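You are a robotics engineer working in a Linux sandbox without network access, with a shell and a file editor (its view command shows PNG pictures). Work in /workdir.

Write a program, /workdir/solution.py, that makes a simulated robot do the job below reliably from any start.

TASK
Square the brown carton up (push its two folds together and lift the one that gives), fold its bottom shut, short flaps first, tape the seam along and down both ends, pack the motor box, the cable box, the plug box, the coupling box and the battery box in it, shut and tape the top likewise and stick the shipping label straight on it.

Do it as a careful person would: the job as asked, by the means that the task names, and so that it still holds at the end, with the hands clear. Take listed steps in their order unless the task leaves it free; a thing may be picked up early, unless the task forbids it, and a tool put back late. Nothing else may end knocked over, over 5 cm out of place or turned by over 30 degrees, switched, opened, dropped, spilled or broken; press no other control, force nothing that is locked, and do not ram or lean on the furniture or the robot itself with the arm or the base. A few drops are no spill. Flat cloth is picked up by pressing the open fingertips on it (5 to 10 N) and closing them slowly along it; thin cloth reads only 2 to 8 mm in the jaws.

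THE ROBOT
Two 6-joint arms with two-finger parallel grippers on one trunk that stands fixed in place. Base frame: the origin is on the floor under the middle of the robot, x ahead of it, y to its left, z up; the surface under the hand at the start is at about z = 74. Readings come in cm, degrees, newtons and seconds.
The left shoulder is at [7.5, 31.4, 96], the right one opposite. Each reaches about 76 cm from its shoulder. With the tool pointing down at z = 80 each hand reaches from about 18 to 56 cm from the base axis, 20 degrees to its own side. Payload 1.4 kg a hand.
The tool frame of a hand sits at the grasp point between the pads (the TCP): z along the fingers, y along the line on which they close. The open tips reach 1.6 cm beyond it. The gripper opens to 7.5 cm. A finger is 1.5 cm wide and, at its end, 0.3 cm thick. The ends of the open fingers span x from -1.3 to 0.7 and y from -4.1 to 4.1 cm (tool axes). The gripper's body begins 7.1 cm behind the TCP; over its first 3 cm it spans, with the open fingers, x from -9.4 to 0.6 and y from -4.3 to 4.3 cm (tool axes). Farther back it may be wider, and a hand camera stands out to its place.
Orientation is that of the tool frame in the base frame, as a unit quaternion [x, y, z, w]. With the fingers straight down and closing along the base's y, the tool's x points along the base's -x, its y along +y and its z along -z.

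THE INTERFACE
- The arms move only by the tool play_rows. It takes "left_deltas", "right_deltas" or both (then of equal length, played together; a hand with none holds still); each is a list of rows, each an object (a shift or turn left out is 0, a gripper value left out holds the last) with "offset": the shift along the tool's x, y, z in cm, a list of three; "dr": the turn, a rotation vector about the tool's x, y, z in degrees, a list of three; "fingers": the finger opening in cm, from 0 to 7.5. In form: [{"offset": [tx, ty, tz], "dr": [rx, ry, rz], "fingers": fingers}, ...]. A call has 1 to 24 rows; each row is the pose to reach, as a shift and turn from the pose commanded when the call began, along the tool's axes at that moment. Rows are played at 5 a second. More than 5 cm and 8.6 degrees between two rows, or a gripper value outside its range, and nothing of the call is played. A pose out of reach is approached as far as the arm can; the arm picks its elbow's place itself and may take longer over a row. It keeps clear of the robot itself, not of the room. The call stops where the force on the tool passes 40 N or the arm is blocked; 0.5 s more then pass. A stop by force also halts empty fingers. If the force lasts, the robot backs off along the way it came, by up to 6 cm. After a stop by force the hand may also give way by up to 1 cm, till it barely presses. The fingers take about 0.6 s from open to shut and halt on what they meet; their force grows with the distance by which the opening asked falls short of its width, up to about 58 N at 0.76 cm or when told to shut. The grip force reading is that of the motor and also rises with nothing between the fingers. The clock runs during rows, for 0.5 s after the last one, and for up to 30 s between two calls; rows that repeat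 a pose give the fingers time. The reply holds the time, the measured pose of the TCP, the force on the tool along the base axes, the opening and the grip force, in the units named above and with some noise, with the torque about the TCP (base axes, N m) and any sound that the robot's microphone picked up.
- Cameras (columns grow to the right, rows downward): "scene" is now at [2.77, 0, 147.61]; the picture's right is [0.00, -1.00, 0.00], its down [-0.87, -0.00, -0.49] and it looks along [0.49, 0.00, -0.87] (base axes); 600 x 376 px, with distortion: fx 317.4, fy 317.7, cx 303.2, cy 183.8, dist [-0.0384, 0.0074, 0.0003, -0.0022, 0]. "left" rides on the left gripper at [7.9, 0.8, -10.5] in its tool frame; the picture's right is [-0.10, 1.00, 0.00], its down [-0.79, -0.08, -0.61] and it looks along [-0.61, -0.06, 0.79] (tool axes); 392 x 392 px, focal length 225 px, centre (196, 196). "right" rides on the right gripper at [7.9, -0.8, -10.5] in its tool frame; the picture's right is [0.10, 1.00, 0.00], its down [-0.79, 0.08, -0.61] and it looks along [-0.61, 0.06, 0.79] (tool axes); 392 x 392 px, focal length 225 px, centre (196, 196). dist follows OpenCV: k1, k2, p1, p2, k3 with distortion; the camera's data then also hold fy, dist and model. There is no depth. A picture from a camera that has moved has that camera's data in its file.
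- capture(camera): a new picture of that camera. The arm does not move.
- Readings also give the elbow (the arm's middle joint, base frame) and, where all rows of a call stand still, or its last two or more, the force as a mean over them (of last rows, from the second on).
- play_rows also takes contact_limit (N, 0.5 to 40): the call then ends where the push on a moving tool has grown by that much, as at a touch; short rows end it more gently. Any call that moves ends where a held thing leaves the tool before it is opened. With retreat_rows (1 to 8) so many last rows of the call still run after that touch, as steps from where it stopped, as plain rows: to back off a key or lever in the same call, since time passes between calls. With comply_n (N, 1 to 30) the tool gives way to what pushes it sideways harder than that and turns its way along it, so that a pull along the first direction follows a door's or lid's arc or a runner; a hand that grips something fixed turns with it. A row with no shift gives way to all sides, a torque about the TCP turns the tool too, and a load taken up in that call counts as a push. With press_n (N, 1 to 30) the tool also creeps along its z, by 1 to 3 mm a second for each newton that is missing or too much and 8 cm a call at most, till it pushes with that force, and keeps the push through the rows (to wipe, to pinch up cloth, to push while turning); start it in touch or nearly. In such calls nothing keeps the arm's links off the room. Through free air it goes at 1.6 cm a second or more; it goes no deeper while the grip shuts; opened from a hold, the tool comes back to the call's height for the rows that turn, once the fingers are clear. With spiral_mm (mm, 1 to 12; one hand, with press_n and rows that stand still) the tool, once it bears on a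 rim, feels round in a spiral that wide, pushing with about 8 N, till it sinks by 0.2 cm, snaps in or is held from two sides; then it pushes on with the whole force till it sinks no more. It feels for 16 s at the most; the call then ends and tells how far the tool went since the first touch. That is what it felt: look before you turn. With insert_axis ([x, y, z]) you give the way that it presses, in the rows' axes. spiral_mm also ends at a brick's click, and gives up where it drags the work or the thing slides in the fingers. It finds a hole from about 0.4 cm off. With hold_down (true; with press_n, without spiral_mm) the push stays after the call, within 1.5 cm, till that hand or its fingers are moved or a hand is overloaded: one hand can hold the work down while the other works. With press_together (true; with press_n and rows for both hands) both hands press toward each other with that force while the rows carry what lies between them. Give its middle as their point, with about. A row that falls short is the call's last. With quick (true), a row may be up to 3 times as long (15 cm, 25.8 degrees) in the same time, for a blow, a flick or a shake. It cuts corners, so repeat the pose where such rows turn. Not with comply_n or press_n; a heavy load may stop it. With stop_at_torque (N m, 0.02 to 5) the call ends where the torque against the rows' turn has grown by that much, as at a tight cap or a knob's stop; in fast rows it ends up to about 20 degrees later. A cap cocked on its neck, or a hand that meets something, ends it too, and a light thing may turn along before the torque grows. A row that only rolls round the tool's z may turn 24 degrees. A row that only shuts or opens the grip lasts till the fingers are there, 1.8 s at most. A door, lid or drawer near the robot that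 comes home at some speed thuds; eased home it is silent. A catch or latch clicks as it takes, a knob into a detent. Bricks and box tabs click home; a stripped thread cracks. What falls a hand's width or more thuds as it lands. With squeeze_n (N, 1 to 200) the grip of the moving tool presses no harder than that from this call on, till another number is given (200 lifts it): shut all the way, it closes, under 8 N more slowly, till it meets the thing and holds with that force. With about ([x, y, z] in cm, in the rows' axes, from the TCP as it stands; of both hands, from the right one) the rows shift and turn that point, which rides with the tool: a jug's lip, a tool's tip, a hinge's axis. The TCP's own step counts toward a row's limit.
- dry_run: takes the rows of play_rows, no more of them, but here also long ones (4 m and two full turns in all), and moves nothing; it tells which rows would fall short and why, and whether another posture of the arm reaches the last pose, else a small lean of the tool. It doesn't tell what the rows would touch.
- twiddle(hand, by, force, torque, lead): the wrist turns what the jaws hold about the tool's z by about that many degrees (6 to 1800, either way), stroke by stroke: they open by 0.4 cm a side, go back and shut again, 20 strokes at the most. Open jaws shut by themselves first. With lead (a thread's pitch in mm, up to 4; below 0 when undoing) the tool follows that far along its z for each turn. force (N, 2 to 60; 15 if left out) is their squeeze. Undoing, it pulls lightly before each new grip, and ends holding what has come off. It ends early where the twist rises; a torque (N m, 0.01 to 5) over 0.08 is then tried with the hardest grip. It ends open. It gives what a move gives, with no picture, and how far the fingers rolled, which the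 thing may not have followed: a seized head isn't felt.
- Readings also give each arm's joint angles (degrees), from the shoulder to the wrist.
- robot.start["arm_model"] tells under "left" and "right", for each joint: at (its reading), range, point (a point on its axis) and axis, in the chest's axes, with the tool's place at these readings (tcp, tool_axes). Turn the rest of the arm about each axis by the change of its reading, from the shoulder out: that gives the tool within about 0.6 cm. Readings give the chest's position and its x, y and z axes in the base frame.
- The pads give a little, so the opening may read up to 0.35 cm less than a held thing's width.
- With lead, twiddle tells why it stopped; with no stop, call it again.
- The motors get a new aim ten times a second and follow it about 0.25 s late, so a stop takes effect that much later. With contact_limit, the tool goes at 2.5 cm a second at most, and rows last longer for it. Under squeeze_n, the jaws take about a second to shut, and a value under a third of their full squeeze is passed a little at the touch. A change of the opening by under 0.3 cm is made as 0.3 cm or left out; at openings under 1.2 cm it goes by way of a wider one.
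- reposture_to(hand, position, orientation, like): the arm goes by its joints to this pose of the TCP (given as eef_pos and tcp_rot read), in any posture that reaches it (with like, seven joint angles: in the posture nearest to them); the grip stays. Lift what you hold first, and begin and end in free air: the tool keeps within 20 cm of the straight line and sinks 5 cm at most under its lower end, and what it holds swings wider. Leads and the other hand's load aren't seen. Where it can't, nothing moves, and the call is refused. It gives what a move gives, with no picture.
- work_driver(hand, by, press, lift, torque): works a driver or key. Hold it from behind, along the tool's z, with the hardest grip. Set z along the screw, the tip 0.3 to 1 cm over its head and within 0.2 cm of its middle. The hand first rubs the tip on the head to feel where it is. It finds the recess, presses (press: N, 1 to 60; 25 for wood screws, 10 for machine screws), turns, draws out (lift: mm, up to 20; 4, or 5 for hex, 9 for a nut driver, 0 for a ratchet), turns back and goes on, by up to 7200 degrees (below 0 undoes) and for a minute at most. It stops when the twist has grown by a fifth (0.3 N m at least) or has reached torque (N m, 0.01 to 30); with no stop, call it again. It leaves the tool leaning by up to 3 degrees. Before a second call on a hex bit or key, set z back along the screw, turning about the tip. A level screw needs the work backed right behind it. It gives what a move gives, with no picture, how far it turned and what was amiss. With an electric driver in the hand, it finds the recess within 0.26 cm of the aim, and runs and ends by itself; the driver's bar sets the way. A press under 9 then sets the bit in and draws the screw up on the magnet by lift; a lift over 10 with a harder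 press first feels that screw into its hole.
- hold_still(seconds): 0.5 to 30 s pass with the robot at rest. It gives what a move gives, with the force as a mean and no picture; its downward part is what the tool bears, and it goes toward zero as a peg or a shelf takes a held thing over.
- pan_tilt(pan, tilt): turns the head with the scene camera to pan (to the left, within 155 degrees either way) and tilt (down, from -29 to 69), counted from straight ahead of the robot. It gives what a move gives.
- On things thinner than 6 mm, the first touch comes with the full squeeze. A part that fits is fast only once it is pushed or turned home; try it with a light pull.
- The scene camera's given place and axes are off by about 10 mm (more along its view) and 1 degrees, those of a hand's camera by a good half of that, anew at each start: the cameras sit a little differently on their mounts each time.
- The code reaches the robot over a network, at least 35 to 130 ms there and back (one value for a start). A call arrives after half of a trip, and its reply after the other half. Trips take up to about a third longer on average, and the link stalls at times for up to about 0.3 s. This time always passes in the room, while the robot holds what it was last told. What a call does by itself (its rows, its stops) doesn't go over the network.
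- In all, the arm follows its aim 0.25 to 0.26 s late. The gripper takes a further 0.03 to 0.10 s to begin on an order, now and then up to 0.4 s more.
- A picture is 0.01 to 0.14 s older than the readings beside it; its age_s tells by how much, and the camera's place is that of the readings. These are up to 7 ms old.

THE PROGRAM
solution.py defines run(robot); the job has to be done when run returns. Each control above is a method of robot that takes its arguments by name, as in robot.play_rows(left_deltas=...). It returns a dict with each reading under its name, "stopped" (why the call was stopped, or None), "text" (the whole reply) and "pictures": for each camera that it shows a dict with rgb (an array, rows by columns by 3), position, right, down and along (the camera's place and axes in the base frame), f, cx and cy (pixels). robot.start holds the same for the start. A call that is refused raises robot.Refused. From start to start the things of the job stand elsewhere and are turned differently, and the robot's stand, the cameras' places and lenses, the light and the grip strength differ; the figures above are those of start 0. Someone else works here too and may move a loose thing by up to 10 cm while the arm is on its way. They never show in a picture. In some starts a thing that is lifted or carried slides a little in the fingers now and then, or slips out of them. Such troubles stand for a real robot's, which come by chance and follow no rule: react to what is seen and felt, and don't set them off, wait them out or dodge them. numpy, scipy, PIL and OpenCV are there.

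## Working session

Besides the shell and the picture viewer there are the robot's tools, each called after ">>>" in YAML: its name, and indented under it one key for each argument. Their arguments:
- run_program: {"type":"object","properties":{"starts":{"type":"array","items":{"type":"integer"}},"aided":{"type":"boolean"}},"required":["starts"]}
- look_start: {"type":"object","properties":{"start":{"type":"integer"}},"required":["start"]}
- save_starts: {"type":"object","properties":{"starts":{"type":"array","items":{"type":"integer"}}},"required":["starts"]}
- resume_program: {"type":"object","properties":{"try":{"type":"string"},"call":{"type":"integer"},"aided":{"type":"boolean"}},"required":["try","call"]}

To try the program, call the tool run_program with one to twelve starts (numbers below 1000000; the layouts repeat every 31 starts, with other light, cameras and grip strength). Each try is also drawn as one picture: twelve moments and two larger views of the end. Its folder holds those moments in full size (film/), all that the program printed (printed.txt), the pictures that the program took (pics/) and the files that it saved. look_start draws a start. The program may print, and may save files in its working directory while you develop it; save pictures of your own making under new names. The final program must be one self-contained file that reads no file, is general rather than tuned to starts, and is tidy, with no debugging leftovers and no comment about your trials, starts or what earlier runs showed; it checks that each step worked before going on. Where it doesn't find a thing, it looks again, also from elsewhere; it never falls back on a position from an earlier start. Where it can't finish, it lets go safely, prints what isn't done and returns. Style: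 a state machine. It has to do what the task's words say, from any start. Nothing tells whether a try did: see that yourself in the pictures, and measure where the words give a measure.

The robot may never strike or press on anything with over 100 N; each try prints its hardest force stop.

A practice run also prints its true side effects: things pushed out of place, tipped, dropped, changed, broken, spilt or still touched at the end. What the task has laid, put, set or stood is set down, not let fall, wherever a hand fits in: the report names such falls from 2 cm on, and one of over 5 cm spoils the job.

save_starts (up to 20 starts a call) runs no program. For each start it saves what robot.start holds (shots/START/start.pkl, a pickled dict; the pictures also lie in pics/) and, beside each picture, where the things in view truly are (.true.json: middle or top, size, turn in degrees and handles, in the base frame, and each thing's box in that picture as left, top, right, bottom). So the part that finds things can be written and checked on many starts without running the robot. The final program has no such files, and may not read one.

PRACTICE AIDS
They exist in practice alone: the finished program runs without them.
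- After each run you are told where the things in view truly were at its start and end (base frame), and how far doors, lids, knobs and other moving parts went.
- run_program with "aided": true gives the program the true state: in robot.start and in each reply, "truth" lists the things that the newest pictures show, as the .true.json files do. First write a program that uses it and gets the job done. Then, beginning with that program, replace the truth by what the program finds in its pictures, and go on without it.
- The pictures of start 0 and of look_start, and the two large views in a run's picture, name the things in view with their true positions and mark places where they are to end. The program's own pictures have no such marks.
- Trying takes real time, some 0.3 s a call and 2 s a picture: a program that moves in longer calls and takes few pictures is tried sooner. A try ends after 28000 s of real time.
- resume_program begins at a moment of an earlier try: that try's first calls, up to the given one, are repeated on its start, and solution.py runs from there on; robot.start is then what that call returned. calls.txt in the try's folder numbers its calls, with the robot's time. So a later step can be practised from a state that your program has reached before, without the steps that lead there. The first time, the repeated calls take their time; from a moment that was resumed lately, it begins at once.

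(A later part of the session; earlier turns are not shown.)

```bash
cd /workdir && wc -l new/*.py
```

```text
   155 new/bench.py
   138 new/dev.py
   219 new/eyes.py
   687 new/job.py
   199 new/kin.py
    79 new/model.py
   255 new/rig.py
   125 new/room.py
   177 new/see.py
  2034 total
```

```bash
cd /workdir && sed -n 1,420p new/job.py
```

```text
def flap_path(C, flap, keys, angles, force, along=0):
    """Poses and pushes that fold a flap through these angles.

    keys give, for some angles, the fingertips' distance from the hinge and their heading, lean and roll."""
    out, distance, hinge = FLAPS[flap]
    poses, pushes = [], []
    for angle in angles:
        r, heading, lean, roll = (np.interp(angle, [key[0] for key in keys], column) for column in np.array(keys).T[1:])
        face = out * cos(angle) + Z * sin(angle)
        p = out * distance + Z * hinge + r * (Z * cos(angle) - out * sin(angle)) + 0.25 * face + along * X
        poses.append(C @ tip(p, aim(heading, lean, roll)))
        pushes.append(-C[:3, :3] @ face * force * np.clip(angle / 20 + 0.15, 0, 1))
    return poses, pushes


def box_grip(size, lean, offset, heading=0):
    """The tool's pose in a box's frame."""
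    depth = min(0.7 + 0.02 * lean, size[2] - 2.1)
    return pose(turn(Z, heading) @ vec(offset, 0, size[2] / 2 - depth), aim(heading, lean))


def box_grips(size, leans):
    """The grips that fit a box, each with its width."""
    return [(box_grip(size, lean, offset, 90 * k), size[1 - k % 2]) for k in range(4) if size[1 - k % 2] < 6.1
            for lean in leans for offset in {0, -max(size[k % 2] / 2 - 2.5, 0)}]


def gun_grip(lean, along, depth, heading):
    """The tool's pose in the gun's frame, on the handle, with the fingers leaning toward the nose."""
    R = turn(Y, -lean) @ aim(heading, 0)
    return pose(vec(along, HANDLE[1], 0) + R[:, 2] * depth, R)


class Job:
    """The state machine. A state is a method that does one step, checks it and gives the next state."""
    STATES = {"calibrate": "measure the cameras and the arms", "survey": "find the things",
              "stage_gun": "lay the tape gun ready", "clear": "make room for the carton",
              "square": "square the carton up", "turn_over": "stand the carton bottom up",
              "bottom_short": "fold the bottom's short flaps", "bottom_long": "fold the bottom's long flaps", "tape_bottom": "tape the bottom",
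              "turn_upright": "turn the carton upright", "pack": "pack the boxes",
              "top_short": "fold the top's short flaps", "top_long": "fold the top's long flaps", "tape_top": "tape the top",
              "label": "stick the label on", "rub_label": "rub the label down", "return_gun": "put the tape gun back"}
    TRIES = 6

    # Where the carton is worked on (x, y, yaw).
    ACROSS, TAPING, PACKING, LABELLING = (42, 0, -90), (45, -2, -33), (43, 0, -33), (48, 3, 25)
    CARRYING_GRIP, TAPING_GRIP = gun_grip(0, -6.5, 0.6, 0), gun_grip(15, -5.3, 1.2, 180)

    # Corner angle, push, share of the shift, right tip below its fold, left tip up its wall, and the hands' leans.
    SQUARING = [(5, 9, 0, 0, 0, 56, 0), (8, 14, 0, 0, 0, 56, 0), (15, 19, 0, 0, 0, 56, 0), (22, 9, 0, 0, 0, 54, 0), (32, 6, 0, 0, 0, 50, 0),
                (45, 4, 0, 0.5, 0, 46, 0), (60, 3, 0, 1.5, 0, 44, 0), (75, 3, 0, 2.5, 0, 40, 0), (80, 2, 0, 2.5, 1.5, 38, 0), (90, 2, 1, 2.5, 2, 40, 0),
                (105, 3, 1, 3, 4, 52, 10), (120, 3, 1, 3, 5, 62, 20), (137, 6, 1, 3, 6, 68, 25), (120, 1, 1, 3, 5, 62, 20), (100, 0, 1, 3, 5, 62, 10)]

    # A box's place in the carton (x, y), its tilt toward the middle as it goes in, and the lean and offset of its grip.
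    SLOTS = {"motor": (-3.6, 4.9, 17, 8, 4.1), "cable": (-4.7, -4.4, 15, 4, 3.6), "plug": (7.3, 5.1, 20, 33, -1.3),
             "coupling": (3.7, -3.5, 13, 20, 0), "battery": (8.4, -4.3, 20, 39, -0.7)}

    def __init__(self, robot):
        self.bench = Bench(robot)
        self.rig, self.eyes, self.room = self.bench.rig, self.bench.eyes, self.bench.room
        self.gun_home = self.gun_ready = None
        self.packed = []
        self.state, self.failures = "calibrate", collections.Counter()

    def run(self):
        while self.state != "done":
            self.step()
            if self.failures[self.state] >= self.TRIES:
                names = list(self.STATES)
                print("Not done:", "; ".join(self.STATES[name] for name in names[names.index(self.state):]))
                return
        print("The carton is packed, taped and labelled.")

    def step(self):
        try:
            if self.bench.hold:
                self.bench.let_go()
            self.state = getattr(self, self.state)()
        except Trouble as trouble:
            print("Could not %s: %s." % (self.STATES[self.state], trouble))
            self.failures[self.state] += 1
            for _ in range(3):
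                with contextlib.suppress(Trouble):
                    self.bench.let_go()
                    break

    # Making ready

    def calibrate(self):
        self.room.things["unknown"] = [block(pose((60, 0, TABLE + 4)), (90, 130, 8)), block(pose((80, 0, TABLE + 16)), (28, 130, 32))]
        self.rig.park()
        self.bench.note_carton(self.eyes.calibrate(), "lying")
        return "survey"

    def survey(self):
        self.room.things["board"] = self.eyes.surroundings(self.eyes.capture("scene"))
        self.bench.look("gun", "label", *BOXES)
        del self.room.things["unknown"]
        return "stage_gun"

    def site(self):
        """Balls that cover the room which the carton and the hands need until the carton stands."""
        F = flat(*self.bench.carton[:3])
        balls = [[(*apply(F, (x, y, 2)), 2.5) for x in np.linspace(-13, 13, 8) for y in np.linspace(-29, 14, 13)], [(*self.PACKING[:2], TABLE, 19)]]
        for h, poses in self.squaring()[0].items():
            centres, radii = self.room.balls(h, np.array([self.rig.solve(h, T) for T in poses]), 0)
            balls += [np.column_stack([row, radii + 0.7]) for row in centres]
        return np.vstack(balls)

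    def elbow_room(self, name, T, site):
        """The gap from a thing at T to the site, and its least gap to another thing or the table's edge."""
        blocks = self.bench.blocks(name, T)
        points = corners(blocks[:1] if name == "gun" else blocks)[0]
        balls = GUN_BALLS if name == "gun" else box_balls(self.eyes.size[name])
        others = leeway(placed(T, balls), self.room.blocks(("table", "trunk", "carton", name)))
        return leeway(site, blocks), min(others, min(map(self.eyes.inside_table, points)) + 2)

    def stage_gun(self):
        """Turn the gun so that the right hand can take it as it must for taping."""
        bench = self.bench
        bench.look("gun", "carton")
        site = self.site()

        def merit(G):
            free, apart = self.elbow_room("gun", G, site)
            if min(free, apart) < 0:
                return min(free, apart) - 200
            poses = [back(G @ grip, way) for grip in (self.CARRYING_GRIP, self.TAPING_GRIP) for way in (0, 7)]
            return self.rig.rate("right", poses, 5.5, ["gun"]) + 3 * min(free, 2) + 3 * min(apart, 4)
        self.gun_ready = max((flat(x, y, yaw, GUN_HEIGHT) for x in range(28, 53, 3) for y in range(-55, -30, 3) for yaw in range(35, 80, 10)), key=merit)
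        bench.pick("right", "gun", self.CARRYING_GRIP, 2.1, 200)
        if self.gun_home is None:
            self.gun_home = bench.hold[3]
        bench.put(self.gun_ready)
        bench.look("gun")
        if np.any(np.array(gap(bench.place["gun"], self.gun_ready)) > (3, 12)):
            raise Trouble("the gun does not lie as it was put")
        return "clear"

    def clear(self):
        """Move the boxes that lie where the carton is made, or that it would cut off from the left arm."""
        bench = self.bench
        bench.look("carton")
        site = self.site()
        needed = [name for name in BOXES if self.elbow_room(name, bench.place[name], site)[0] < 0]
        far = [name for name in BOXES if self.distance(name) > 55 or bench.place[name][1, 3] < 22]
        if self.rearrange({*needed, *far}, BOXES, site):
            self.failures["clear"] += 0.2
            return "clear"
        if needed:
            raise Trouble("the %s box cannot be got at" % needed[0])
        return "square"

    def distance(self, name):
        return np.linalg.norm((self.bench.place[name][:3, 3] - self.rig.arm["left"].base)[:2])

    def rearrange(self, astray, loose, site):
        """Move one of the boxes astray, or a loose one that lies in the hand's lane to them. Tells whether there was a way to."""
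        place, lanes, drawings = self.bench.place, {}, {}
        for name in sorted(astray, key=self.distance):
            grips = self.grips(name, [name]) or self.grips(name, BOXES)
            if grips:
                lanes[name] = self.lane([back(place[name] @ grips[0][0], way) for way in (0, 3.5, 7)], 7.5)
            elif drawing := self.drawing(name):
                path, route = drawings[name] = drawing
                lanes[name] = np.vstack([self.lane(path, 0)] + [placed(B, box_balls(self.eyes.size[name]), 1.2) for B in route[1:]])
        for name in sorted(loose, key=self.distance):
            others = [lane for other, lane in lanes.items() if other != name]
            if name in astray or any(self.elbow_room(name, place[name], lane)[0] < 0 for lane in others):
                if self.restage(name, np.vstack([site] + others)):
                    return True
        for name, (path, route) in drawings.items():
            if leeway(lanes[name], self.room.blocks(("table", "trunk", "carton", name))) > -0.9:
                self.draw_in(name, path, route[-1])
                return True
        return any(self.restage(name, site) for name in sorted(astray, key=self.distance))

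    def lane(self, path, opening):
        centres, radii = self.room.balls("left", np.array([self.rig.solve("left", T) for T in path]), opening)
        return np.vstack([np.column_stack([row, radii + 1]) for row in centres])

    def packing_grip(self, name, B):
        """How well a box at B can be taken as it must be for its slot when its turn comes, and its frame the better way round."""
        size, gone = self.eyes.size[name], list(BOXES)[:list(BOXES).index(name) + 1]
        grip = box_grip(size, *self.SLOTS[name][3:])
        frames = [B @ flat(0, 0, yaw, 0) for yaw in (0, 180)]
        rates = [self.rig.rate("left", [F @ grip, back(F @ grip, 7)], min(size[1] + 3.3, 7.5), gone) for F in frames]
        return max(rates), frames[int(np.argmax(rates))], grip

    def rate_grip(self, B, grip, width, skip):
        T = B @ grip
        return self.rig.rate("left", [T, back(T, 7), up(back(T, 2), 3)], min(width + 3.3, 7.5), skip)

    def spare_reach(self, name, B):
        return max(self.rig.arm["left"].ik(B @ grip)[1] for grip, _ in box_grips(self.eyes.size[name], (15, 30, 40)))

    def grips(self, name, skip):
        """The grips with which a box can be taken where it lies, each with its width, the best first."""
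        grips = box_grips(self.eyes.size[name], (-30, -15, 0, 15, 30, 40, 45))
        rated = [(self.rate_grip(self.bench.place[name], *grip, skip), grip) for grip in grips]
        return [grip for rate, grip in sorted(rated, key=lambda r: 2 * np.linalg.norm(r[1][0][:2, 3]) - r[0]) if rate > 5]

    def restage(self, name, site):
        """Set a box down where it is out of the way and can be taken for packing. Tells whether there was a way to."""
        bench, base = self.bench, self.rig.arm["left"].base
        grips, spots = self.grips(name, [name])[:6], []
        for r, angle, yaw in itertools.product(range(21, 55, 3), range(-8, 66, 6), range(-60, 91, 30)) if grips else ():
            S = box_pose((*(base + turn(Z, angle) @ (r * X))[:2], angle + yaw), self.eyes.size[name])
            free, apart = self.elbow_room(name, S, site)
            if free > 1.2 and apart > 1.5 and S[1, 3] > 24:
                rate = self.packing_grip(name, S)[0]
                spots.append((min(rate, 20) / 3 + min(apart, 5) + 0.5 * min(free, 3) - abs(yaw) / 45 - gap(bench.place[name], S)[0] / 25, rate, S))
        for _, rate, S in sorted(spots, key=lambda spot: -spot[0]):
            for (grip, width), yaw in itertools.product(grips, (0, 180)) if rate > 8 else ():
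                if self.rate_grip(S @ flat(0, 0, yaw, 0), grip, width, [name]) > 8:
                    bench.pick("left", name, grip, width, 35)
                    bench.regauge((3, 25))
                    bench.put(S @ flat(0, 0, yaw, 0))
                    return True
        return False

    def route(self, name, veer, steps):
        """The poses of a box that is drawn toward the left arm, veering for the first steps, till it can be gripped or meets the carton."""
        route, points = [self.bench.place[name]], box_balls(self.eyes.size[name])[:, :3]
        least = min(distances(apply(route[0], points), self.room.things["carton"]).min() - 0.1, 1.3)
        while len(route) < 3 or len(route) < 14 and self.spare_reach(name, route[-1]) < 16:
            heading = bearing(route[-1][:3, 3] - self.rig.arm["left"].base) + veer * (len(route) <= steps)
            B = pose(turn(Z, heading) @ X * -2) @ route[-1]
            if distances(apply(B, points), self.room.things["carton"]).min() < least:
                break
            route.append(B)
        return route

    def drawing(self, name):
        """How a finger hooked over its far edge draws a box nearer: the hand's poses and the box's."""
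        rig, size = self.rig, self.eyes.size[name]
        routes = [(self.route(name, veer, steps), veer) for veer, steps in [(0, 0), *itertools.product((-20, -40, -55), (2, 4, 7, 13))]]
        route, veer = max(routes, key=lambda r: min(self.spare_reach(name, r[0][-1]), 16) - len(r[0]) + r[1] / 30)
        B = route[0]

        def hook(off, aside, lean, roll):
            heading = bearing(B[:3, 3] - rig.arm["left"].base) + off
            d = turn(Z, heading) @ X
            start, run = aside * np.cross(Z, d) @ B[:3, :2], d @ B[:3, :2]
            edge = ((vec(*size[:2]) / 2 - start * np.sign(run)) / (np.abs(run) + 1e-6)).min()
            p = aside * np.cross(Z, d) + d * (edge + 0.7) + Z * (size[2] / 2 - 0.7 * cos(lean) / sin(lean))
            points = [B[:3, 3] + 3 * Z - d, B[:3, 3] + Z] + [T[:3, 3] for T in route] + [route[-1][:3, 3] + 4 * Z]
            path = [tip(p + point, aim(heading, lean, roll)) for point in points]
            rates = [min(rig.rate("left", path, 0, skip), 14) for skip in (BOXES, [name])]
            return rates[0] > 2, rates[0] + 0.3 * rates[1] - 2 * abs(aside) - lean / 5 - abs(off - veer / 2) / 10, path
        hands = [(45, 0), *itertools.product((55, 62, 68), (90, -90))]
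        fit, _, path = max((hook(off, aside, *hand) for off in (0, -15, 15, -30) for aside in (0, -1, 1, -1.8, 1.8) for hand in hands),
                           key=lambda hook: hook[:2])
        return (path, route) if fit and len(route) > 1 else None

    def draw_in(self, name, path, goal):
        bench, rig = self.bench, self.rig
        before = bench.place[name]
        rig.reach({"left": path[0]}, {"left": 0})
        bench.confirm("left", name)
        path = [bench.place[name] @ inv(before) @ T for T in path]
        rig.follow({"left": path[1:2]})
        rig.settle("left")
        rig.follow({"left": path[2:]}, step=1, push={"left": [-3 * Z] * (len(path) - 3) + [NONE]})
        bench.note(name, goal)

    # Making the carton

    def squaring(self):
        """Poses and pushes for the hands that open the carton and bend it past square, and the carton's place after them.

        The left fingertip is planted on the table and the carton is pushed up to it: any higher, it would press the fold shut."""
        x, y, yaw, corner = self.bench.carton
        F = flat(x, y, yaw) @ pose(0.9 * Y)
        keys = [key for key in self.SQUARING if key[0] > corner + 2 or key[0] > 90]
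        keys = [(corner if corner > 10 else 0, 4, 0, *keys[0][3:])] + keys

        def plan(h, along, shift, veer):
            poses, pushes = [], []
            for angle, force, share, depth, rise, *leans in keys:
                r = 17 - depth * (angle > 90)
                left = vec(along, 12.3 - rise * cos(angle), 0.1 + rise * sin(angle))
                right = vec(along, -11.8 - r * cos(angle) - 0.15 * depth, max(r * sin(angle) - depth * (angle <= 90) - 0.3, 0.1))
                if h == "left":
                    p, R, down = left, aim(veer - 90, leans[0], -90), np.interp(angle, (22, 60), (7, 2)) * (rise == 0)
                else:
                    p, R, down = right, turn(Y, -veer) @ tool(vec(0, sin(leans[1]), -cos(leans[1])), -X), 2 * (angle == 0)
                poses.append(F @ tip(p - share * shift * Y, R))
                pushes.append(F[:3, :3] @ unit(right - left) * SIDE[h] * force - down * Z)
            out, (wide, down) = F[:3, 1] * SIDE[h], (0, 7) if h == "left" and corner < 70 else (2.4, 1.5)
            poses = [pose(wide * out + z * Z) @ poses[0] for z in (5, 1.2, 0)] + poses + [pose(7 * out + 2 * Z) @ poses[-1]]
            rate = self.rig.rate(h, poses, 0, ["table", "carton", "gun", *BOXES])
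            return min(rate, 16) - 0.015 * veer ** 2, poses, [NONE, NONE, -down * Z] + pushes + [NONE]
        options = []
        for along, shift in itertools.product((0, -3, 3), (0, 5, 10)):
            rated = {h: max((plan(h, along, shift, veer) for veer in range(-28, 29, 7)), key=first) for h in HANDS}
            place = apply(F, -shift * Y)
            options.append((min(r[0] for r in rated.values()) - abs(along) - 0.5 * abs(place[1]), rated, (*place[:2], yaw)))
        _, rated, place = max(options, key=first)
        return {h: rated[h][1] for h in HANDS}, {h: rated[h][2] for h in HANDS}, place

    def square(self):
        """Push the folds together, lift the right one, and bend the walls past square so that they stay."""
        bench, rig = self.bench, self.rig
        bench.look("carton")
        poses, pushes, place = self.squaring()

        def go(part, step=1.2):
            """Gives the distance between the fingertips."""
            rig.follow({h: poses[h][part] for h in HANDS}, step=step, deg=4, push={h: pushes[h][part] for h in HANDS}, most_give=20)
            return np.linalg.norm(apply(rig.now["left"], TIP) - apply(rig.now["right"], TIP))
        bench.approach({h: poses[h][0] for h in HANDS}, dict.fromkeys(HANDS, 0))
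        go(slice(1, 2))
        rig.settle(*HANDS)
        span = go(slice(2, 4), 0.35)
        if bench.carton[3] < 10:
            if rig.lag("left")[2] > 0.6 or span - go(slice(4, -10), 0.7) < 1.3:
                go(slice(3, 1, -1))
                raise Trouble("its folds do not give")
            go(slice(-10, -3))
        else:
            go(slice(4, -3))
        rig.wait(3)
        go(slice(-3, None))
        bench.note_carton((*place, 87))
        bench.look("carton")
        if not 78 < bench.carton[3] < 102:
            raise Trouble("its corners stand at %.0f degrees" % bench.carton[3])
        return "turn_over"

    def clamping(self, half, stations, cant=0.0):
        """Poses and pushes that lead the carton between the backs of two fingers, and how well the arms can take them.

        A station gives the point midway between the fingers, the direction of the left one from there, and their spin about that line.
        Canted, each finger touches with one corner of its tip, so that the carton is free to swing. A steeper finger would slip."""
        start, stop = stations[0], stations[-1]
        weight = sum(WEIGHT[name] for name in self.packed)
        squeeze, lift = 8 + 0.4 * weight, 0.45 * weight
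        keys = ([(start[0] + 3 * Z, *start[1:], 3, 0, 0), (*start, 1.5, 0, 0), (*start, 0, 0, 0), (*start, 0, squeeze, 0)]
                + [(*station, 0, squeeze, lift) for station in stations[1:-1]] + [(*stop, 0, squeeze, 0), (*stop, 0.3, 0, 0), (*stop, 4, 0, 0)])

        def way(h, angle):
            poses, pushes = [], []
            for p, line, spin, clear, inward, upward in keys:
                out = SIDE[h] * line
                R = turn(line, angle + spin) @ tool(np.cross(line, Z) * cos(31) - out * sin(31), -Z - cant * out)
                poses.append(tip(p + out * (half + clear) - 0.55 * np.sign(cant) * R[:, 0], R))
                pushes.append(upward * Z - inward * out)
            return self.rig.rate(h, poses, 0, ["carton", *self.packed]), poses, pushes
        ways = {h: max((way(h, angle) for angle in range(0, 160, 5)), key=first) for h in HANDS}
        return min(w[0] for w in ways.values()), ways

    def clamp(self, rate, ways):
        rig = self.rig
        if rate < -15:
            raise Trouble("the hands cannot get at the carton's sides")
        self.bench.approach({h: ways[h][1][0] for h in HANDS}, dict.fromkeys(HANDS, 0))
        rig.follow({h: ways[h][1][1:2] for h in HANDS})
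        rig.settle(*HANDS)
        for part, step in ((slice(2, 6), 0.5), (slice(6, -2), 0.6), (slice(-2, None), 1.5)):
            rig.follow({h: ways[h][1][part] for h in HANDS}, step=step, deg=2, push={h: ways[h][2][part] for h in HANDS})
            rig.wait(1.5)

    def swing(self, half, start, stop, foot, ahead):
        """Lift the carton off its middle, so that its weight swings it over, and tip it down over the edge that hangs lowest.

        start and stop are stations. That edge ends foot behind the point held; it is first put down farther ahead than that."""
        way, height = np.cross(stop[1], Z), stop[0][2] - TABLE
        arc = [stop[0] + way * (ahead - foot + foot * cos(t) - height * sin(t)) + Z * (foot * sin(t) + height * (cos(t) - 1) + 0.1)
               for t in np.linspace(bearing((height, foot)) - 3, 0, 6)]
        top = vec(*stop[0][:2], TABLE + 21.5)
        rise = [(start[0] * (1 - t) + top * t, *start[1:]) for t in (0, 0.5, 1)]
        self.clamp(*self.clamping(half, rise + [(p, *stop[1:]) for p in [vec(*arc[0][:2], top[2]), *arc, stop[0]]], 0.2))

    def move_carton(self, place):
        """Bring the standing carton to its place, held by its long or its short walls as the arms can, and give its frame."""
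        bench = self.bench

        def plan(C, E, half, line, share):
            frames = [C] + [up(blend(C, E, t), 0.4) for t in np.linspace(0, 1, 5)] + [E]
            clamping = self.clamping(half, [(apply(F, 2 * Z), F[:3, :3] @ line, 0) for F in frames])
            return clamping[0] + 30 * share * (clamping[0] > 0), clamping, E
        for _ in range(5):
            C, D = bench.look("carton"), standing(place, bench.stance)
            if np.all(np.array(gap(C, D)) < (1.5, 5)):
                return C
            holds = (8.9, turn(Z, 90 - bench.carton[3]) @ Y), (12.3, -X)
            _, clamping, E = max((plan(C, blend(C, D, share), *hold, share) for share in (1, 0.75, 0.5) for hold in holds), key=first)
            self.clamp(*clamping)
            bench.note_carton((*E[:2, 3], bearing(E[:3, 0]), *bench.carton[3:]))
        raise Trouble("the carton does not come to its place")

    def turn_over(self):
        bench = self.bench
        C = bench.look("carton")
        self.swing(12.4, (apply(C, -2.6 * Z), C[:3, 0], 0), (vec(*self.ACROSS[:2], MIDDLE["bottom up"] + 2.8), Y, 0), 8.7, 0)
        bench.note_carton((*self.ACROSS, 95, *OPEN), "bottom up")
        bench.look("carton")
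        return "bottom_short"

    def fold(self, C, work, angles, force):
        """Lead flaps through these angles; work gives each hand's flap, its keys and the place along it."""
        paths = {h: flap_path(C, flap, keys, angles, force, along) for h, (flap, keys, along) in work.items()}
        self.rig.follow({h: path[0] for h, path in paths.items()}, step=1.1 if force else 2, push={h: path[1] for h, path in paths.items()})

    def before_flaps(self, C, work):
        """Bring the fingers to the outside of standing flaps."""
        goals = {h: pose(3 * C[:3, :3] @ FLAPS[flap][0]) @ flap_path(C, flap, keys, [-3], 0, along)[0][0] for h, (flap, keys, along) in work.items()}
        self.bench.approach(goals, dict.fromkeys(work, 0))

    def check_folded(self, work, most=2.5):
        for h, (flap, _, _) in work.items():
            if np.linalg.norm(self.rig.lag(h)) > most:
                raise Trouble("the %s flap does not give" % flap)

    def crease(self, C, work, angle, force, rest):
        """Fold two flaps that face each other to this angle, hold them so that the creases set, and let them come back to rest."""
        self.before_flaps(C, work)
```

```bash
cd /workdir && sed -n 420,690p new/job.py
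```

```text
        self.before_flaps(C, work)
        self.fold(C, work, np.linspace(-3, angle, 12), force)
        self.check_folded(work)
        self.rig.wait(4)
        self.leave_flaps(C, work, angle, rest)

    def leave_flaps(self, C, work, angle, rest):
        self.fold(C, work, np.linspace(angle, rest - 25, 5), 0)
        self.rig.follow({h: [up(back(self.rig.aimed(h), 3), 1.5)] for h in work})
        self.bench.note_flaps(**{flap: rest for flap, _, _ in work.values()})

    def bottom_short(self):
        """The fingers begin with their backs, which grip: between their slippery ends the carton would fold up again."""
        C = self.move_carton(self.ACROSS)
        keys = np.array([(0, 7.3, 36, 50, -41), (20, 7.3, 48, 36, -23), (40, 7, 67, 26, 0), (95, 5.5, 0, 33, 0), (150, 5.5, 0, 15, 0)])
        self.crease(C, {"left": ("near", keys, 0), "right": ("far", keys * (1, 1, -1, 1, -1) + (0, 0, 180, 0, 0), 0)}, 154, 3, 92)
        return "bottom_long"

    def bottom_long(self):
        C = self.move_carton(self.TAPING)
        work = {h: (h, [(0, 7, heading, 60, 0), (90, 7, heading, 42, 0)], 0) for h, heading in (("left", -50), ("right", 90))}
        self.crease(C, work, 92, 5, 54)
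        return "tape_bottom"

    def tape(self):
        """Run the gun up the far end, along the seam and down the near end, while the left hand holds the flaps and the carton."""
        bench, rig = self.bench, self.rig
        if self.failures[self.state]:
            with contextlib.suppress(Trouble):
                return self.check_tape()
        self.move_carton(self.TAPING)
        bench.look("gun")
        bench.pick("right", "gun", self.TAPING_GRIP, 2.1, 200)
        top, drift = up(bench.frame(), LID), np.zeros(3)

        def gun_at(x, z, pitch):
            R = np.column_stack([vec(-cos(pitch), 0, -sin(pitch)), vec(sin(pitch), 0, -cos(pitch)), -Y])
            return top @ pose(vec(x, 0, z) - drift - R @ ROLLER, R) @ bench.hold[2]

        def roll(*keys):
            """A key gives the roller's place along the seam and over the top, the gun's pitch, and the push along and up. Gives the height reached."""
            rig.follow({"right": [gun_at(*key[:3]) for key in keys]}, step=1, deg=3,
                       push={"right": [top[:3, :3] @ vec(key[3], 0, key[4]) for key in keys]})
            _, aside, height = apply(inv(top) @ rig.now["right"], rig.point["right"])
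            drift[1] = np.clip(drift[1] + 0.6 * aside, -1, 1)
            return height

        def left_at(x, y, z, heading, lean):
            return top @ tip((x, y, z), aim(heading, lean))
        bench.approach({"right": gun_at(17, -4, 92), "left": left_at(-7, 0, 8, 0, 35)}, {"left": 7.5})
        bench.regauge((1.5, 10))
        rig.follow({"left": [left_at(-7, 0, z, 0, 35) for z in (4, 0.1, 0)]}, step=1, push={"left": [NONE, -8 * Z, -14 * Z]})
        if rig.lag("left")[2] > 1.5:
            raise Trouble("the flaps do not lie flat")
        bench.note_flaps(**dict(zip(FLAPS, SHUT)))
        roll((15, -5.3, 92, 0, 0))
        rig.settle("right")
        roll((13.6, -5.3, 92, 0, 0), (13.5, -5.3, 92, -7, 0), (13.5, -1.7, 92, -7, 0.7))
        roll((13.5, -1.5, 92, -1.5, 0.7), (13.4, 1.2, 93, -1, 0.7), (12, 1.6, 95, -0.5, 0))
        if abs(roll((11.7, 1.15, 96, -0.5, -7), (8, 1.15, 100, -1, -8), (2, 1.15, 100, -1, -8)) - 1.15) > 1.5:
            raise Trouble("the roller does not run on the seam")
        rig.follow({"left": [left_at(-7, y, z, 0, 35) for y, z in ((0, 0), (0, 5), (14, 7))]}, step=2, fingers={"left": 7.5})
        roll((-4, 1.15, 120, -1, -8))
        roll((-10.5, 1.15, 148, -1, -7))
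        rig.travel({"left": left_at(3, 9, 4, -65, 62)}, {"left": 0})
        rig.follow({"left": [left_at(1, 3, z, -65, 62) for z in (1.5, 0.2, 0)]}, step=1, push={"left": [NONE, NONE, -14 * Z]})
        roll((-11.5, 1.15, 150, -1, -6))
        if not any(roll((-13, 0.8, 150, -0.7 * pull, -3)) < 0.6 for pull in range(1, 7)):
            raise Trouble("the roller does not come over the edge")
        roll((-13.7, -1.2, 150, 0.5, -1), (-13.5, -1.6, 150, 7, -0.5))
        roll((-13.5, -5.1, 150, 8, -0.7))
        roll((-13.5, -5.1, 150, 0, 0), (-16.5, -5, 144, 0, 0), (-22.5, -4, 124, 0, 0))
        rig.follow({"left": [left_at(1, 3, 0, -65, 62), left_at(3, 9, 5, -65, 62)]})
        rig.park("left")
        bench.put(self.gun_ready)
        self.check_tape()

    def check_tape(self):
        bench, eyes = self.bench, self.eyes
        top = up(bench.look("carton"), LID)
        if min(bench.carton[4::2]) < 78 or not eyes.taped(eyes.capture("scene"), apply(top, np.outer(range(-10, 11, 2), X)), top[:3, 1]):
            raise Trouble("the tape does not hold the whole seam")
        for hand, end in (("left", "near"), ("right", "far")):
            out, distance, _ = FLAPS[end]
            points = apply(top, [out * (distance + 0.2) - depth * Z for depth in (1.3, 2.5, 3.7)])
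            if not any(eyes.taped(pic, points, top[:3, 1]) for pic in eyes.views(hand, points[1], 3, top[:3, :3] @ out)):
                raise Trouble("there is no tape down the %s end" % end)

    def tape_bottom(self):
        self.tape()
        return "turn_upright"

    def turn_upright(self):
        bench = self.bench
        C = bench.look("carton")
        D = standing(self.PACKING, "upright")
        self.swing(8.9, (apply(C, (-2.6, 0, -3.2)), C[:3, 1], 0), (apply(D, (2.6, 0, 3.2)), D[:3, 1], 30), 14.8, 3)
        bench.note_carton((*self.PACKING, 90, *OPEN), "upright")
        bench.look("carton")
        return "pack"

    # Packing and closing

    def way_in(self, slot, grip, opening):
        """Poses of the hand, from over the carton down to a slot, that keep it and the box clear of walls and flaps."""
        arm, C = self.rig.arm["left"], self.bench.frame()
        gaps = self.rig.gauge("left", opening)
        moves = list(itertools.product((-1.5, 0, 1.5), (-1.5, 0, 1.5), (-8, -4, 0, 4), (-5, 0, 5)))
        path = [up(slot @ grip, 2.5), up(slot @ grip, 5)]
        for _ in range(6):
            T = path[-1]
            poses = [pose(T[:3, 3] + C[:3, :3] @ vec(x, y, 2.8), turn(C[:3, 1], pitch) @ turn(C[:3, 0], side) @ T[:3, :3]) for x, y, pitch, side in moves]
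            Q, margins = zip(*(arm.ik(T) for T in poses))
            merit = np.minimum(np.minimum(gaps(np.array(Q)).min((1, 2)), np.array(margins) / 6), 2.5) - np.abs(moves) @ (0.03, 0.03, 0.01, 0.01)
            path.append(poses[int(np.argmax(merit))])
        return path[::-1]

    def pack(self):
        """Put the next box in."""
        bench, rig = self.bench, self.rig
        name = next(name for name in BOXES if name not in self.packed)
        C = self.move_carton(self.PACKING)
        if name not in bench.seen:
            bench.look(name)
        if np.all(np.abs(apply(inv(C), bench.place[name][:3, 3])[:2]) < (12, 8.5)):
            return self.note_packed(name, bench.place.pop(name))
        rate, bench.place[name], grip = self.packing_grip(name, bench.place[name])
        if rate < 6:
            if not self.rearrange([name], BOXES.keys() - self.packed, np.array([(*self.PACKING[:2], TABLE, 21)])):
                raise Trouble("the %s box cannot be got at" % name)
            self.failures["pack"] += 0.2
            return "pack"
        size, (x, y, tilt, _, _) = self.eyes.size[name], self.SLOTS[name]
        edge = vec(0, -np.sign(y) * size[1] / 2, -size[2] / 2)
        slot = pose((x, y + edge[1], FLOOR), turn(X, tilt * np.sign(y))) @ pose(-edge)
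        bench.pick("left", name, grip, size[1], 35)
        bench.approach({"left": self.way_in(C @ slot, grip, size[1])[0]}, {})
        path = self.way_in(C @ slot, bench.regauge((1.2, 9)), size[1])
        try:
            rig.follow({"left": path[:-1]})
            rig.settle("left")
            bench.lower(C @ slot)
        finally:
            rig.follow({"left": [T for T in path[::-1] if T[2, 3] > rig.now["left"][2, 3]] or path[:1]}, step=2)
        return self.note_packed(name, C @ pose((x, y, FLOOR + size[2] / 2)))

    def note_packed(self, name, B):
        self.packed.append(name)
        self.room.things[name] = [block(B, self.eyes.size[name])]
        return "pack" if len(self.packed) < len(BOXES) else "top_short"

    def top_short(self):
        C = self.move_carton(self.PACKING)
        work = {"left": ("near", [(0, 6.5, 0, 60, 0), (80, 6, 0, 45, 0), (118, 6, 0, 35, 0)], 0),
                "right": ("far", [(0, 7, 105, 40, 90), (60, 6, 105, 20, 90), (118, 6, 105, 10, 90)], 0)}
        self.crease(C, work, 116, 3.5, 69)
        return "top_long"

    def top_long(self):
        """The left hand holds both short flaps down, with its fingertips and its camera's housing, till the right flap lies over them."""
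        bench, rig = self.bench, self.rig
        C = bench.look("carton")
        right, left = ({h: (h, [(0, 7.5, heading, 65, 0), (90, 7, heading, 45, 0)], along)} for h, heading, along in (("right", 90, 5), ("left", -50, -1)))

        def brace(z, y=3.6):
            return C @ tip((7.8, y, z), aim(0, 49, 5))
        bench.approach({"left": brace(12.7)}, {"left": 0})
        rig.carry("left", point=vec(3, 0, -3))
        rig.follow({"left": [brace(8.7)]}, step=1)
        rig.settle("left")
        rig.follow({"left": [brace(4.7), brace(2.5), brace(2.5)]}, step=1, push={"left": [-3 * Z, -9 * Z, -13 * Z]})
        self.before_flaps(C, right)
        self.fold(C, right, (-3, 8, 20, 35, 48, 60), 7.5)
        self.check_folded(right)
        rig.follow({"left": [brace(3.7), brace(8.7), brace(14.7, 6.6)]})
        rig.carry("left")
        self.fold(C, right, (70, 80, 90), 7)
        rig.press({"right": -12 * Z})
        bench.note_flaps(right=90, far=90, near=90)
        self.before_flaps(C, left)
        self.fold(C, left, (-3, 8, 20, 35, 50, 65, 80, 91), 7.5)
        self.check_folded(left)
        rig.press(dict.fromkeys(HANDS, -10 * Z))
        rig.wait(3)
        self.leave_flaps(C, {**left, **right}, 91, 52)
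        return "tape_top"

    def tape_top(self):
        self.tape()
        return "label"

    def stuck_label(self):
        """The pose of the label in the frame of the carton's top, if it lies there."""
        top = up(self.bench.look("carton"), LID)
        guesses = [(*apply(top, (x, y, 0))[:2], bearing(top[:3, 0])) for x in (0, -3, 3) for y in (-3.7, 0)]
        L = self.eyes.label(self.eyes.capture("scene"), guesses, height=top[2, 3])
        return None if L is None else inv(top) @ L

    def rub(self, top, *points, force=5):
        """Stroke the label with the left fingertips through these points (x, y, z on the carton's top), pressing where z is 0."""
        self.rig.follow({"left": [top @ tip(p, aim(-90, 42)) for p in points]}, step=1.2, push={"left": [-force * Z * (p[2] == 0) for p in points]})

    def label(self):
        """Draw the label off its feeder by its free end, lay it beside the seam and tack its far half down."""
        bench, rig = self.bench, self.rig
        if self.failures["label"] and self.stuck_label() is not None:
            return "rub_label"
        self.move_carton(self.LABELLING)
        bench.look("carton", "label")

        def grip(heading, roll):
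            return tip((-3.7, 0, 0.2), aim(heading, 68, roll))

        def taking(*hold):
            return [bench.place["label"] @ pose((-way, 0, 0.8 * rise)) @ grip(*hold) for way, rise in ((5, 1), (0, 0), (2, 2), (8, 8))]

        def laying(heading, roll):
            points = (-3, 9), (-3, 4.5), (-3.6, 2.5), (-3.9, 0.8), (-6, 1), (-9, 1.5), (-9, 4)
            return [bench.frame() @ tip((x, -3.7, LID + z), aim(heading, 72, roll)) for x, z in points]
        hold = max(itertools.product(range(-20, 25, 5), (-90, 90)),
                   key=lambda hold: rig.rate("right", taking(*hold) + laying(*hold), 0, ["label", "carton"]) - 0.5 * abs(hold[0]))
        bench.pick("right", "label", grip(*hold), 0, 200, vec(-5, 0, 0.8))
        rig.follow({"right": taking(*hold)[2:]}, step=1)
        rig.carry("right", [(0, 0, z, 4) for z in (4, 8)])
        try:
            bench.approach({"right": laying(*hold)[0]}, {})
        except Trouble:
            bench.look("carton")
            rig.reach({"right": laying(*hold)[0]})
        path, top = laying(*hold), up(bench.frame(), LID)
        rig.follow({"right": path[1:4]}, step=0.7)
        rig.carry("right")
        rig.travel({"left": top @ tip((4.5, -3.7, 4), aim(-90, 42))}, {"left": 0})
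        self.rub(top, (4.5, -3.7, 0.5), (4.5, -3.7, 0), (0.5, -3.7, 0), force=6)
        rig.grip("right", 1.2)
        rig.follow({"right": path[4:]}, step=0.8)
        self.rub(top, (0.5, -3.7, 0.01), (0.5, -3.7, 3))
        if self.stuck_label() is None:
            raise Trouble("it is not to be seen on the carton")
        return "rub_label"

    def rub_label(self):
        L = self.stuck_label()
        if L is None:
            raise Trouble("it is not to be seen on the carton")
        top = up(self.bench.frame(), LID)
        x, y = L[:2, 3]
        self.bench.approach({"left": top @ tip((x, y, 4), aim(-90, 42))}, {"left": 0})
        for aside, end in itertools.product((0, -2.6, 2.6), (-5, 5)):
            self.rub(top, (x, y + aside, 1.5), (x, y + aside, 0), (x + end, y + aside, 0), (x + end, y + aside, 1.5))
        L = self.stuck_label()
        if L is None or abs(bearing(L[:3, 0])) > 8 or np.any(np.abs(corners([block(L, LABEL)])[0, :, :2]) > (12.6, 9.3)):
            print("The label does not lie straight on the carton's top.")
        return "return_gun"

    def return_gun(self):
        bench = self.bench
        bench.look("gun")
        bench.pick("right", "gun", self.CARRYING_GRIP, 2.1, 200)
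        bench.put(self.gun_home)
        bench.look("gun")
        if np.any(np.array(gap(bench.place["gun"], self.gun_home)) > (2.5, 15)):
            raise Trouble("the gun does not lie where it was found")
        return "done"


def run(robot):
    Job(robot).run()
```

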